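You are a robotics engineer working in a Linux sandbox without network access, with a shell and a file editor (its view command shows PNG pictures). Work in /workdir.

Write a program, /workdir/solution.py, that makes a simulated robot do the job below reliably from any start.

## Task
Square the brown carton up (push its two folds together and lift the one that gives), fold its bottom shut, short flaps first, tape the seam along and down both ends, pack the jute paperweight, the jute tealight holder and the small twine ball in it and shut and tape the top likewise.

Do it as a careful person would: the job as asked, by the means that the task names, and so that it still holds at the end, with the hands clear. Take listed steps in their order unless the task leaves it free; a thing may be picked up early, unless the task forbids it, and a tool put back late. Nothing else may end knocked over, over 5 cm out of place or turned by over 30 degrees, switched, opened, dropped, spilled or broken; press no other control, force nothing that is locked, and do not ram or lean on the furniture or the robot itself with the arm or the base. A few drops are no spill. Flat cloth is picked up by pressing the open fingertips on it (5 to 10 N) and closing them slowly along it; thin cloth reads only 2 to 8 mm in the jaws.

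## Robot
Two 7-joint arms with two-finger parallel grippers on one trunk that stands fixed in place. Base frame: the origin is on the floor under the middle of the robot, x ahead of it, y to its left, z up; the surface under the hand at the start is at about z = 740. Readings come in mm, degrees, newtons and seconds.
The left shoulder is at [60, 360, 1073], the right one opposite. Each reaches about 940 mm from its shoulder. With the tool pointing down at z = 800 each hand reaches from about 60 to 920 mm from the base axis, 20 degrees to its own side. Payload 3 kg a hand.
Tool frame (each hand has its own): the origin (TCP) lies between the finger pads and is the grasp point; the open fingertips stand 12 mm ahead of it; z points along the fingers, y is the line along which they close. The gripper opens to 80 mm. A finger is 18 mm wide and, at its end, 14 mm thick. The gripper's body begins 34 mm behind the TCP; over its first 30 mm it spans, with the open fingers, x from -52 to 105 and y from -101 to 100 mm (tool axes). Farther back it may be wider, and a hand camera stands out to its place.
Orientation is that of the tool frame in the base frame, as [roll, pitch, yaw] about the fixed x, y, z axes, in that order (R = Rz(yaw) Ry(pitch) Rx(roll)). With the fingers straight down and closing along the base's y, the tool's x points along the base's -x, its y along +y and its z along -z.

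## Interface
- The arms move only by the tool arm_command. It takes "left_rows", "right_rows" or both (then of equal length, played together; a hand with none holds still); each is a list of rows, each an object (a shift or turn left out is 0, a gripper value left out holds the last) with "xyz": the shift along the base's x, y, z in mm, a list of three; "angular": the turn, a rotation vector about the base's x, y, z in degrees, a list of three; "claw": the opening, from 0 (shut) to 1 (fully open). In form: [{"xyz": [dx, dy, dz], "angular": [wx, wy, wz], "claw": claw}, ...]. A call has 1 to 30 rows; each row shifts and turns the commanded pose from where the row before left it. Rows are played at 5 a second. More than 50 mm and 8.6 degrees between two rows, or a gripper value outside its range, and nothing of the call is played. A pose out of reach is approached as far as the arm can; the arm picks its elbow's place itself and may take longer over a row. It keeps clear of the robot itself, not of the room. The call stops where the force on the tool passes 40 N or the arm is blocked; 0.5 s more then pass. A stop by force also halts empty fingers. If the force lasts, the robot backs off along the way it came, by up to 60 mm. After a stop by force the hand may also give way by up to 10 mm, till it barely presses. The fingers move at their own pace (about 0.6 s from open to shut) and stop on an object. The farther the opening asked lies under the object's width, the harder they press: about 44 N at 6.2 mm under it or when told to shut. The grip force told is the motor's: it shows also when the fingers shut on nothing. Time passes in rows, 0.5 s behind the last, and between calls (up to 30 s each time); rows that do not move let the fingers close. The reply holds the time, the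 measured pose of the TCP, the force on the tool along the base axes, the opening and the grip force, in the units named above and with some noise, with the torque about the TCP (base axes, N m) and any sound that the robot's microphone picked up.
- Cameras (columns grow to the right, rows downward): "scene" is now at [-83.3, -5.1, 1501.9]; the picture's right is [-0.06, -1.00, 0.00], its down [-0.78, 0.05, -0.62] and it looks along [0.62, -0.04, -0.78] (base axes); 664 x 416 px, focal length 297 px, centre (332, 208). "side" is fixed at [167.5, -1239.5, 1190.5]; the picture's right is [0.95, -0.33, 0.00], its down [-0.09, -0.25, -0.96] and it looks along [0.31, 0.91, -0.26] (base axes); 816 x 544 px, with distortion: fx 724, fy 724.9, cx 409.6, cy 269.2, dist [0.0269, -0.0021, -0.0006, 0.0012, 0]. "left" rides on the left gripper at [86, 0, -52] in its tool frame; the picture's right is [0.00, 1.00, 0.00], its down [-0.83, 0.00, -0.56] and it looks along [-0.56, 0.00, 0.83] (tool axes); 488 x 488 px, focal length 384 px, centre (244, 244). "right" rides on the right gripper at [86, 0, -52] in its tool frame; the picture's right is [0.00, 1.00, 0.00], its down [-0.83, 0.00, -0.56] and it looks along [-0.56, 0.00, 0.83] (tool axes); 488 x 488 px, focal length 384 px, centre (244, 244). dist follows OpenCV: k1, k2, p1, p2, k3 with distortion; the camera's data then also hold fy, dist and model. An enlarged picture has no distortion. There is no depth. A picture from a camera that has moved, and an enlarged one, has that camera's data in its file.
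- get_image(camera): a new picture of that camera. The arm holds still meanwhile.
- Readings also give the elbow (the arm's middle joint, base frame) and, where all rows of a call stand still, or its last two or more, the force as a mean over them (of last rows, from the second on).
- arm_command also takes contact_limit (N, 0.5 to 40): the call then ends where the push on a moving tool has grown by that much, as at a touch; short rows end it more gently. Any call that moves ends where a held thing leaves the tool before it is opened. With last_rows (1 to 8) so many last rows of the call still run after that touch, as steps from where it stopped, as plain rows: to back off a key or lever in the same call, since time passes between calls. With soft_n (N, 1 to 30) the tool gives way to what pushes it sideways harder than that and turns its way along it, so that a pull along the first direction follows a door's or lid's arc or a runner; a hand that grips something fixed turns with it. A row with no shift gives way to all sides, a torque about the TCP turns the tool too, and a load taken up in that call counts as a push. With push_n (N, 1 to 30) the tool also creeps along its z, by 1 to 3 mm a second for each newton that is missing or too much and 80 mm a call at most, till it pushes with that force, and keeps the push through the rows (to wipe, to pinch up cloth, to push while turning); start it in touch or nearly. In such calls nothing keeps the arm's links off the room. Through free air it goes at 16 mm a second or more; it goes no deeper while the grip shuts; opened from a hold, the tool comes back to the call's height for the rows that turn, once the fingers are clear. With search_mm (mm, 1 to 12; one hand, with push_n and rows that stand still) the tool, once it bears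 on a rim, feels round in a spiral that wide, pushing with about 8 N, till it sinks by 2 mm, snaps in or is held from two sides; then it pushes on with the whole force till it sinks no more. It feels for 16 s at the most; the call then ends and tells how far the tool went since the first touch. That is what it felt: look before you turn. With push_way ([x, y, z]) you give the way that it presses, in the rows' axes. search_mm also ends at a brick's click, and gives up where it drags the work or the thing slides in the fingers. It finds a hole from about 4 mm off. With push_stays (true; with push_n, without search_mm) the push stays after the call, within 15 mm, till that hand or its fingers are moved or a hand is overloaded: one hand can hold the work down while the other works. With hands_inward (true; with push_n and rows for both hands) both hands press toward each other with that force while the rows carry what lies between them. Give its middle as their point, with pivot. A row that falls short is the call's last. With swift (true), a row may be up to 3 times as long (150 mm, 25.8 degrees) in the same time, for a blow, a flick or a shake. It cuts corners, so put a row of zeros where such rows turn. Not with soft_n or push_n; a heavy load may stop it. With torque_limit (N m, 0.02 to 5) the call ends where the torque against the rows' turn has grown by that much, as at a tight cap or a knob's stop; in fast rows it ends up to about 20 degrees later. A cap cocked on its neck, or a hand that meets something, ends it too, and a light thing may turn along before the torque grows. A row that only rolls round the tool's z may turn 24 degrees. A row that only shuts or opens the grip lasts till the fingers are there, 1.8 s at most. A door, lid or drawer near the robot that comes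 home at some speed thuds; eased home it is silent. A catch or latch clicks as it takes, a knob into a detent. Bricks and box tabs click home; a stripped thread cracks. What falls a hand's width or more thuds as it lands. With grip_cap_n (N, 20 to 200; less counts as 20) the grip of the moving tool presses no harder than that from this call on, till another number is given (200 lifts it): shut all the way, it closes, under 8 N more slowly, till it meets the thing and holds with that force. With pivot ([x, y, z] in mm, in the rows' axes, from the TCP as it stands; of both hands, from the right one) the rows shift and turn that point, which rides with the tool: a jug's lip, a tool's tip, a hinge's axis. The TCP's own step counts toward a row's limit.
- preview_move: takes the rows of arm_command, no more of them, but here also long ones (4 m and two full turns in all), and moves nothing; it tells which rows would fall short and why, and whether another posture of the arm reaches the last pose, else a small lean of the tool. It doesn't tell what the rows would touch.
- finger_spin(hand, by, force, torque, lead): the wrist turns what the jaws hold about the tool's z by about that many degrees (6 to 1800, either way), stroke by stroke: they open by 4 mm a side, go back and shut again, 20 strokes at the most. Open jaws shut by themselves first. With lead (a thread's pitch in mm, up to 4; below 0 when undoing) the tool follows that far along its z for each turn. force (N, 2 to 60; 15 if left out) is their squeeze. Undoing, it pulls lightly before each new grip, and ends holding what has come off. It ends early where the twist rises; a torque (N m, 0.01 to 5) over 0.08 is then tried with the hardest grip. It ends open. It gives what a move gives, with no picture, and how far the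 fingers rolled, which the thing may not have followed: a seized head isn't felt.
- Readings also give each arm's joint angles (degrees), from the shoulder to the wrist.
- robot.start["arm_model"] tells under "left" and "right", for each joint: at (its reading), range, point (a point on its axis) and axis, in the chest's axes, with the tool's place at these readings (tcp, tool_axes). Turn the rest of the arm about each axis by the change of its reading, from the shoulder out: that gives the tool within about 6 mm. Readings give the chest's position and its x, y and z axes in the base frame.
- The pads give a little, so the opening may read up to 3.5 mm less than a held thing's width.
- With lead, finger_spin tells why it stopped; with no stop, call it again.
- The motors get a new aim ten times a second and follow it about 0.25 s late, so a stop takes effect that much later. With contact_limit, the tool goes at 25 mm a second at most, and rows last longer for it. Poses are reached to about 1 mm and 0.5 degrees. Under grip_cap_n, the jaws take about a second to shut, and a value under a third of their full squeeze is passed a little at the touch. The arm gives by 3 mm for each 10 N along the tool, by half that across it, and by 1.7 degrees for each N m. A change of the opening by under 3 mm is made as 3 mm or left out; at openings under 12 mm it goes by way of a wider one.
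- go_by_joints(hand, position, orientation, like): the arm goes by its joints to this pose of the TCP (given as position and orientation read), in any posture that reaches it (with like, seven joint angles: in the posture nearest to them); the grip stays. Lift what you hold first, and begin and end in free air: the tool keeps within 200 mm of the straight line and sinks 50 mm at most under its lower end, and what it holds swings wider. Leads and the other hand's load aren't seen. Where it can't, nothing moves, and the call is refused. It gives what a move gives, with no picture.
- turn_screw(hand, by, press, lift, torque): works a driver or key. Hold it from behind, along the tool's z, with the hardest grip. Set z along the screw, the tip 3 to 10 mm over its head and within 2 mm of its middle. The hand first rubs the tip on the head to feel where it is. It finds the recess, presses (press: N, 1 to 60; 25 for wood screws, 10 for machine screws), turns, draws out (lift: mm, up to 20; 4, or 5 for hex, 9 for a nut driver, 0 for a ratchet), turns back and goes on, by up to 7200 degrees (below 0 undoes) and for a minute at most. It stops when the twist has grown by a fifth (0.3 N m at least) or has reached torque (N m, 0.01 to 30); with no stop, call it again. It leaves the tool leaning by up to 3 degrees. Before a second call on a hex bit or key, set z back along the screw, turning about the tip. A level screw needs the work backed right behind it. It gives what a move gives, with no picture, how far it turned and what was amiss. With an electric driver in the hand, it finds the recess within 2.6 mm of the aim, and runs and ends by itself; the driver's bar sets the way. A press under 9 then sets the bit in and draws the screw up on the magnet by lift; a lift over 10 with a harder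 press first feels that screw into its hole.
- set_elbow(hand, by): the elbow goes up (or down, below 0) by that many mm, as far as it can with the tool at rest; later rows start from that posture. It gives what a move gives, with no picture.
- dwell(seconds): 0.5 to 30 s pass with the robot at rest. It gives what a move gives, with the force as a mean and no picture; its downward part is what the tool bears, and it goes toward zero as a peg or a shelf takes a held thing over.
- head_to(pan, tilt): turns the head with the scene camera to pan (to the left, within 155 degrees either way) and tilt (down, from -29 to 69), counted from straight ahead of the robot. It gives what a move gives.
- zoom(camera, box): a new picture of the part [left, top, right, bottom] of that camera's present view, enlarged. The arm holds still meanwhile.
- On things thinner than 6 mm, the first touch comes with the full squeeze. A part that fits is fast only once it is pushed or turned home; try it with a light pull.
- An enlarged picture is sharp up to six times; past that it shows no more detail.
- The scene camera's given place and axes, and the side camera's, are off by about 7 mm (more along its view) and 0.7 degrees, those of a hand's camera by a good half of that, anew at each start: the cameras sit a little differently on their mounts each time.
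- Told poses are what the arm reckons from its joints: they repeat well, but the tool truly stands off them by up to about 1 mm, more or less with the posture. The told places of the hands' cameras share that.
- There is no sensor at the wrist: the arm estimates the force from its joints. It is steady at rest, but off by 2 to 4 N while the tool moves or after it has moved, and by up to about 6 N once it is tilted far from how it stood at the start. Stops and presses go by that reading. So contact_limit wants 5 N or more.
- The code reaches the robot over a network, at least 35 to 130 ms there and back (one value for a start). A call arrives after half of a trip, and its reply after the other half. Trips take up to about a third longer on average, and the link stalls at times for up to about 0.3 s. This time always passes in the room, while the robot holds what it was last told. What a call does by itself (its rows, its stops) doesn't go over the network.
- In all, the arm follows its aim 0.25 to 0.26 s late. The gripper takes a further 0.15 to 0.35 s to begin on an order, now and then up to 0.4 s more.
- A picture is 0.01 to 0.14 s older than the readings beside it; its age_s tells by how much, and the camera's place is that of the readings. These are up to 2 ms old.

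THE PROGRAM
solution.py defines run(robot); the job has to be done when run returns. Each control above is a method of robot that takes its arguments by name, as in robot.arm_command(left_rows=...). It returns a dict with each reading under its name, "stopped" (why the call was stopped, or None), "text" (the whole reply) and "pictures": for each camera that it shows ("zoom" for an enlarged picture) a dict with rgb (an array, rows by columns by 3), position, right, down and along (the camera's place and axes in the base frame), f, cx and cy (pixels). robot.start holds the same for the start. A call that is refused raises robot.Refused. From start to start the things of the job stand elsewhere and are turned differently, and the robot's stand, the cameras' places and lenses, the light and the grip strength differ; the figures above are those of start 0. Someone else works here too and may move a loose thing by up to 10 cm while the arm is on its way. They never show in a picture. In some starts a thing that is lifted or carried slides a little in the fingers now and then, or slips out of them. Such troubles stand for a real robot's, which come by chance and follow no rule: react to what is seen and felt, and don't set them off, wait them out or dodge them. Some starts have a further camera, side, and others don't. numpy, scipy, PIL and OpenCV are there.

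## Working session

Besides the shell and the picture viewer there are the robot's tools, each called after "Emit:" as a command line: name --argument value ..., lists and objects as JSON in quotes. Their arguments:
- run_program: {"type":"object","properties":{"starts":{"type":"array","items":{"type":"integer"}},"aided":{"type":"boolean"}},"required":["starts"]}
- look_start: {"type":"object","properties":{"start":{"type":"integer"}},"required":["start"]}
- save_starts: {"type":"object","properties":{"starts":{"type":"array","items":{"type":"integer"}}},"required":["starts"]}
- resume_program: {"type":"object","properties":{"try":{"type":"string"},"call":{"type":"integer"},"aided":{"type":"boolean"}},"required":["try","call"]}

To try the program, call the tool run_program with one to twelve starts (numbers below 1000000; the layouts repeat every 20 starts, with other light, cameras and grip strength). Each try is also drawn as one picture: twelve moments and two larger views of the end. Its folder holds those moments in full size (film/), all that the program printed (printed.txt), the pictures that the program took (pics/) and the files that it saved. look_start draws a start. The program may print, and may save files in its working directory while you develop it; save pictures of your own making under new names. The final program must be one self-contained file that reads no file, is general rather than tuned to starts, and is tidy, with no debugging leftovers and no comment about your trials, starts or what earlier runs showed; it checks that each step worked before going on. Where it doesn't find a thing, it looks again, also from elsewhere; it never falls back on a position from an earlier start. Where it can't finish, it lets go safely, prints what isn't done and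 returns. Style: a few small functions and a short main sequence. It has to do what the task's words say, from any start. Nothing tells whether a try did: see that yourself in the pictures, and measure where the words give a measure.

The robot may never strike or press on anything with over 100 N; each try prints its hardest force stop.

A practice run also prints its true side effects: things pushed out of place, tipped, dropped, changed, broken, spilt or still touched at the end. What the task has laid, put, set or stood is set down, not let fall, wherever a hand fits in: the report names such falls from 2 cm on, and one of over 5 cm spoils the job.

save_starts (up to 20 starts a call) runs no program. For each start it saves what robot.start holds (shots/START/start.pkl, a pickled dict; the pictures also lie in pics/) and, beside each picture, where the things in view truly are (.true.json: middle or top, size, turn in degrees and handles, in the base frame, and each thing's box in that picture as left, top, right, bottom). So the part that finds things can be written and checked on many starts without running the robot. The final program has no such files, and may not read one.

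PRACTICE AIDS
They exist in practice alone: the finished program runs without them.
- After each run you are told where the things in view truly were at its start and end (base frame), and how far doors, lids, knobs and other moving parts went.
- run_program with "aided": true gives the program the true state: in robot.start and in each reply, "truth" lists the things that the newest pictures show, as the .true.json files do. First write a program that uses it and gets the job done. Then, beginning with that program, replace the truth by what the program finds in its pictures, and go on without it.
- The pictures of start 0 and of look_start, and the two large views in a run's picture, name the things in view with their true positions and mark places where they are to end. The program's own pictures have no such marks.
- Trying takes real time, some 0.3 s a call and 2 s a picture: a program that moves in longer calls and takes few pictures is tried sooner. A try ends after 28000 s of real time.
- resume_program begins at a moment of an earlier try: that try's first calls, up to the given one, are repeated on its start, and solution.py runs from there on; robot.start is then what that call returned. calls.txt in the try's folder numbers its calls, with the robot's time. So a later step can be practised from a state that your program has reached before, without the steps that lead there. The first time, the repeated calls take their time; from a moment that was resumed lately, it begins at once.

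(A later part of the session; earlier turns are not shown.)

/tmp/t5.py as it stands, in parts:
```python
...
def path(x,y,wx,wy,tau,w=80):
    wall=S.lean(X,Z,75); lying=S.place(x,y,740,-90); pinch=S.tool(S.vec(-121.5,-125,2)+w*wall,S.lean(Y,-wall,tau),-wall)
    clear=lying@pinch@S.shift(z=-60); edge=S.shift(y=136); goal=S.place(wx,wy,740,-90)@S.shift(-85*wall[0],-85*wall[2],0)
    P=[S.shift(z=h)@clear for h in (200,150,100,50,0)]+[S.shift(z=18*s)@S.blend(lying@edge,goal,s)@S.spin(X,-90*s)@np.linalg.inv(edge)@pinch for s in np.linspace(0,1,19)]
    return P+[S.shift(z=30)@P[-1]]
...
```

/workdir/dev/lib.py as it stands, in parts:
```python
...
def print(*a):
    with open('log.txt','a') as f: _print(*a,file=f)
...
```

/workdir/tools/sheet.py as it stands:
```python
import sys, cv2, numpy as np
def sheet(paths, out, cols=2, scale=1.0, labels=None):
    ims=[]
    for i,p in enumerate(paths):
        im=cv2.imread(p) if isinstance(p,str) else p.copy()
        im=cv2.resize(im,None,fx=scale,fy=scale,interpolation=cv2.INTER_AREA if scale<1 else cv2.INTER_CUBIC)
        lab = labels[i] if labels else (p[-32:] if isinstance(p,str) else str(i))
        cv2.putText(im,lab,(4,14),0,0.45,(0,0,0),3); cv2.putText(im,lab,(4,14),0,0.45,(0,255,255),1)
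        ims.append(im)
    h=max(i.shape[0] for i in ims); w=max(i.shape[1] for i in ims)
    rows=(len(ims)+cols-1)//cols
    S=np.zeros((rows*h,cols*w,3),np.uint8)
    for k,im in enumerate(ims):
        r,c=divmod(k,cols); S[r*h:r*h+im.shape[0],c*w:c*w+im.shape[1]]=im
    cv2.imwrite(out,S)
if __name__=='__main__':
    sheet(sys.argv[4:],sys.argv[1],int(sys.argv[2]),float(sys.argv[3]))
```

View /workdir/view/a.png

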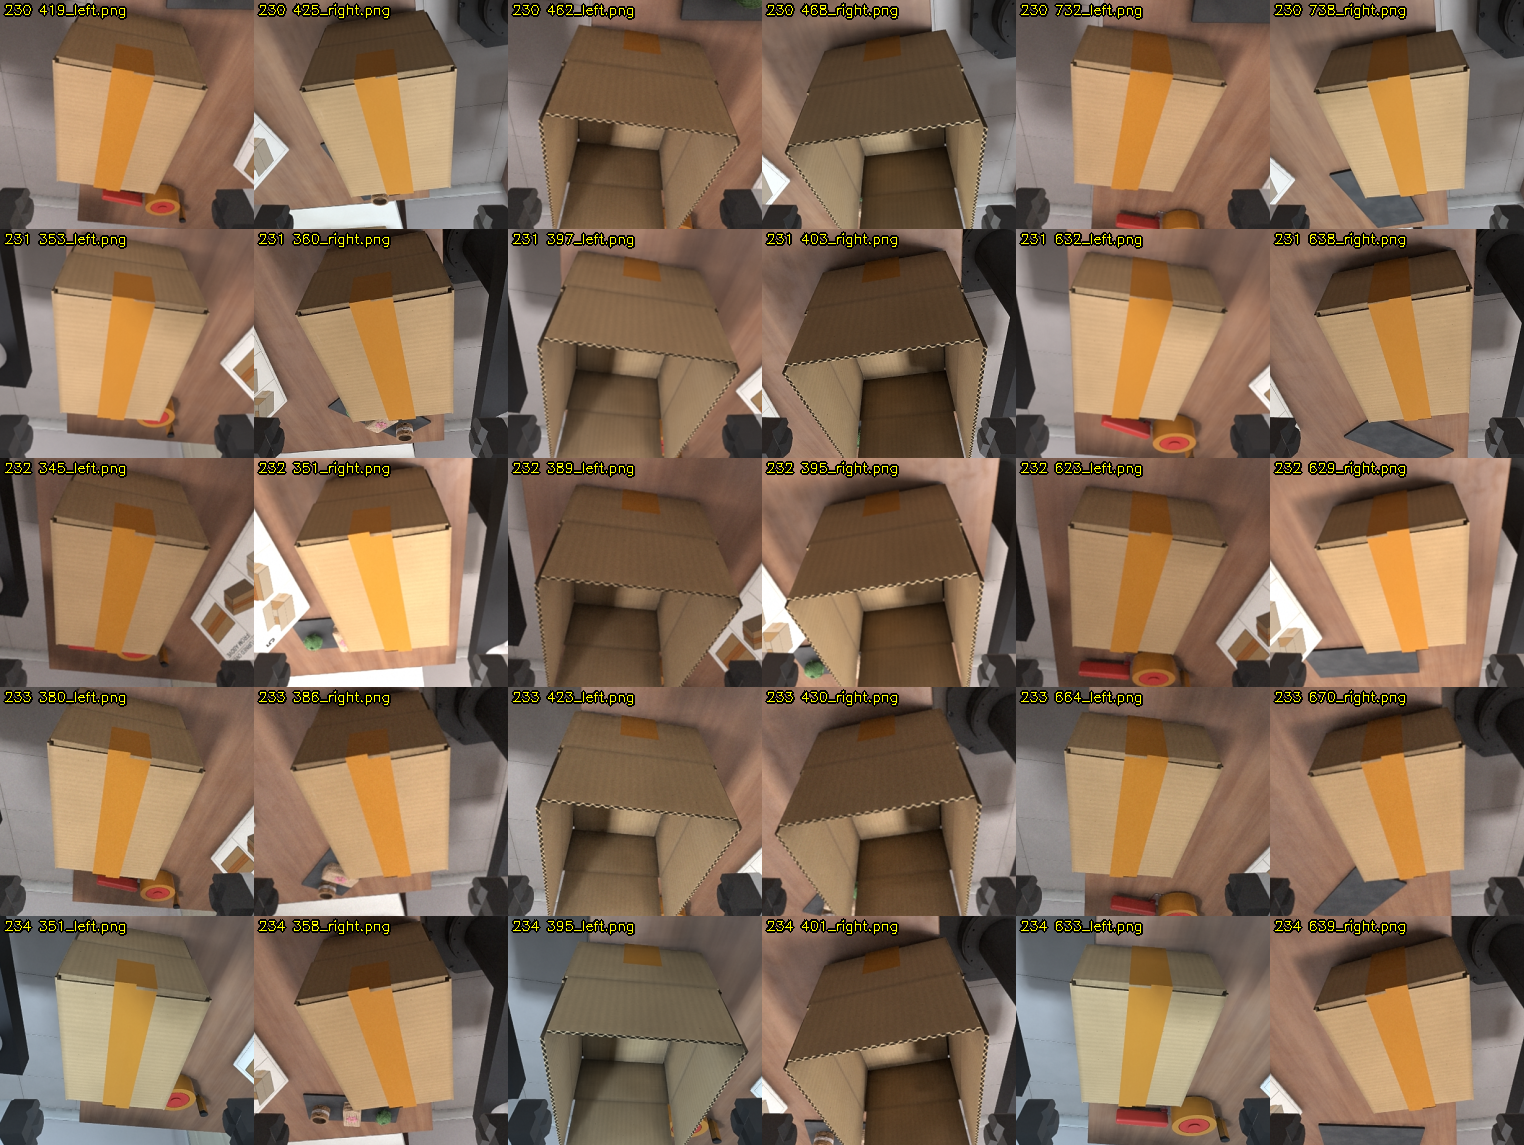

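View /workdir/view/b.png

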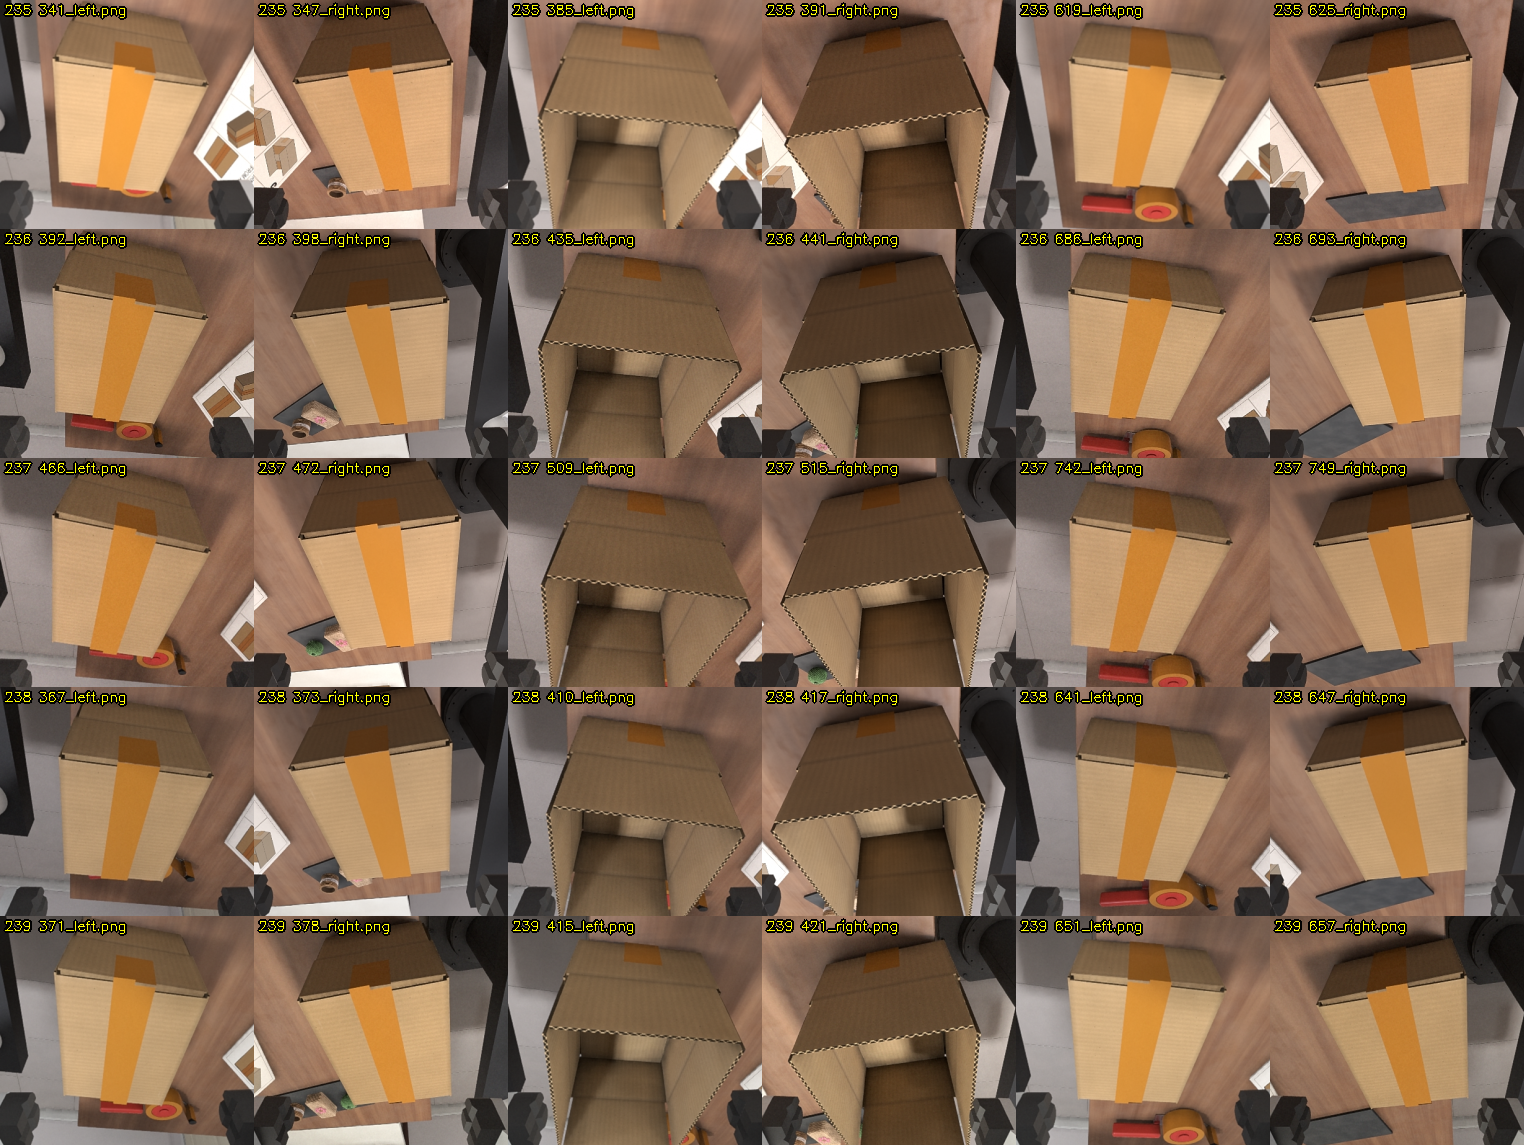

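```bash
cd /workdir && python3 - <<'P'
import sys,glob,cv2,json
sys.path.insert(0,'tools')
from sheet import sheet
L=sorted(glob.glob('runs/112_start235/pics/*_left.png')); print([l.split('/')[-1] for l in L[-8:]])
fs=['runs/112_start237/pics/353_left.png','runs/112_start237/pics/360_right.png']+L[-5:-3]
sheet([cv2.imread(f) for f in fs],'view/a.png',4,0.7,[f.split('/')[1][-3:]+' '+f.split('/')[-1] for f in fs])
P
```

```text
['467_left.png', '470_left.png', '487_left.png', '500_left.png', '529_left.png', '544_left.png', '615_left.png', '619_left.png']
```

View /workdir/view/a.png

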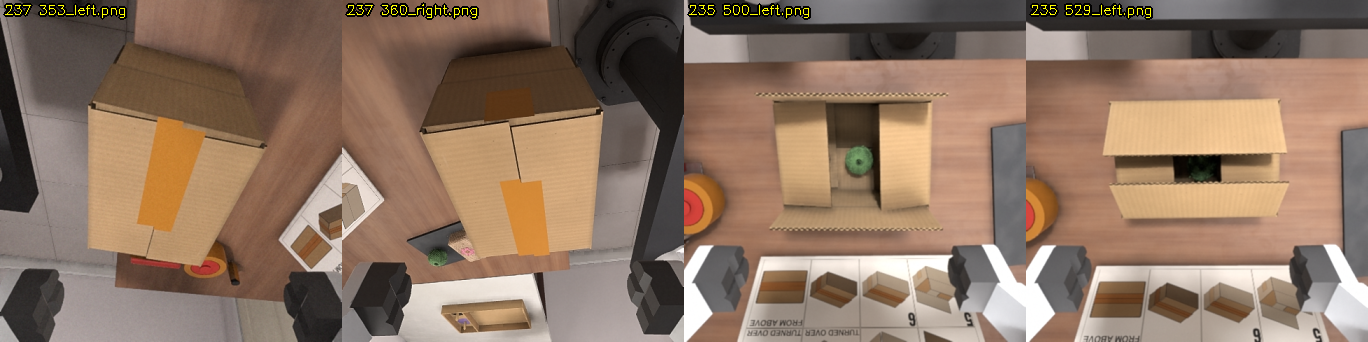

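```bash
cd /workdir && python3 - <<'P'
import sys,glob,cv2,json
sys.path.insert(0,'tools')
from sheet import sheet
fs=[sorted(glob.glob(f'runs/112_start{s}/pics/*_left.png'))[-6] for s in range(230,240)]
sheet([cv2.imread(f)[70:340,70:420] for f in fs],'view/a.png',5,0.8,[f.split('/')[1][-3:]+' '+f.split('/')[-1] for f in fs])
P
```

```text
(no output)
```

View /workdir/view/a.png

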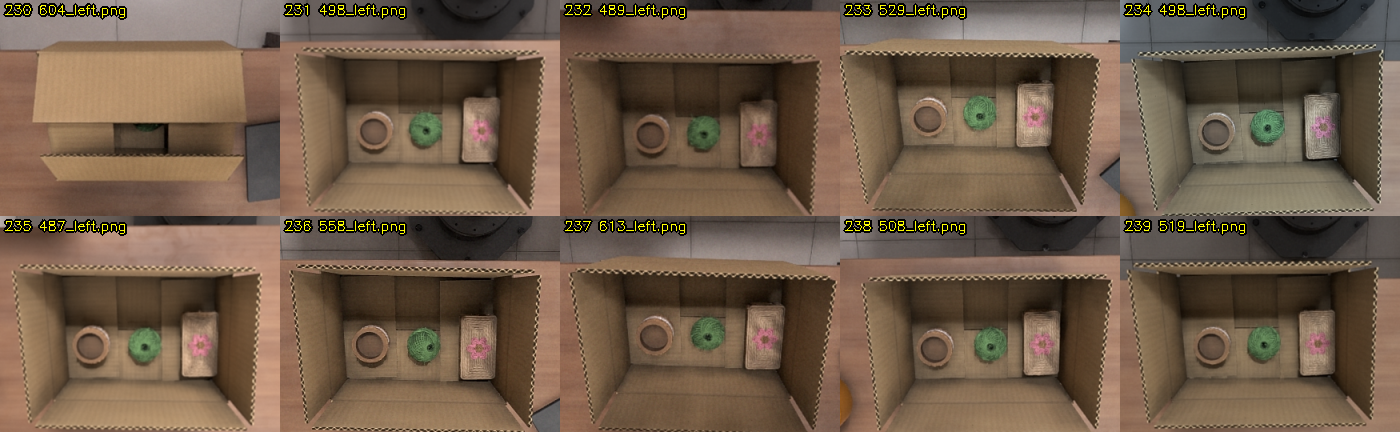

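```bash
cd /workdir && cmp solution.py dev/final_112/solution.py
```

```text
(no output)
```

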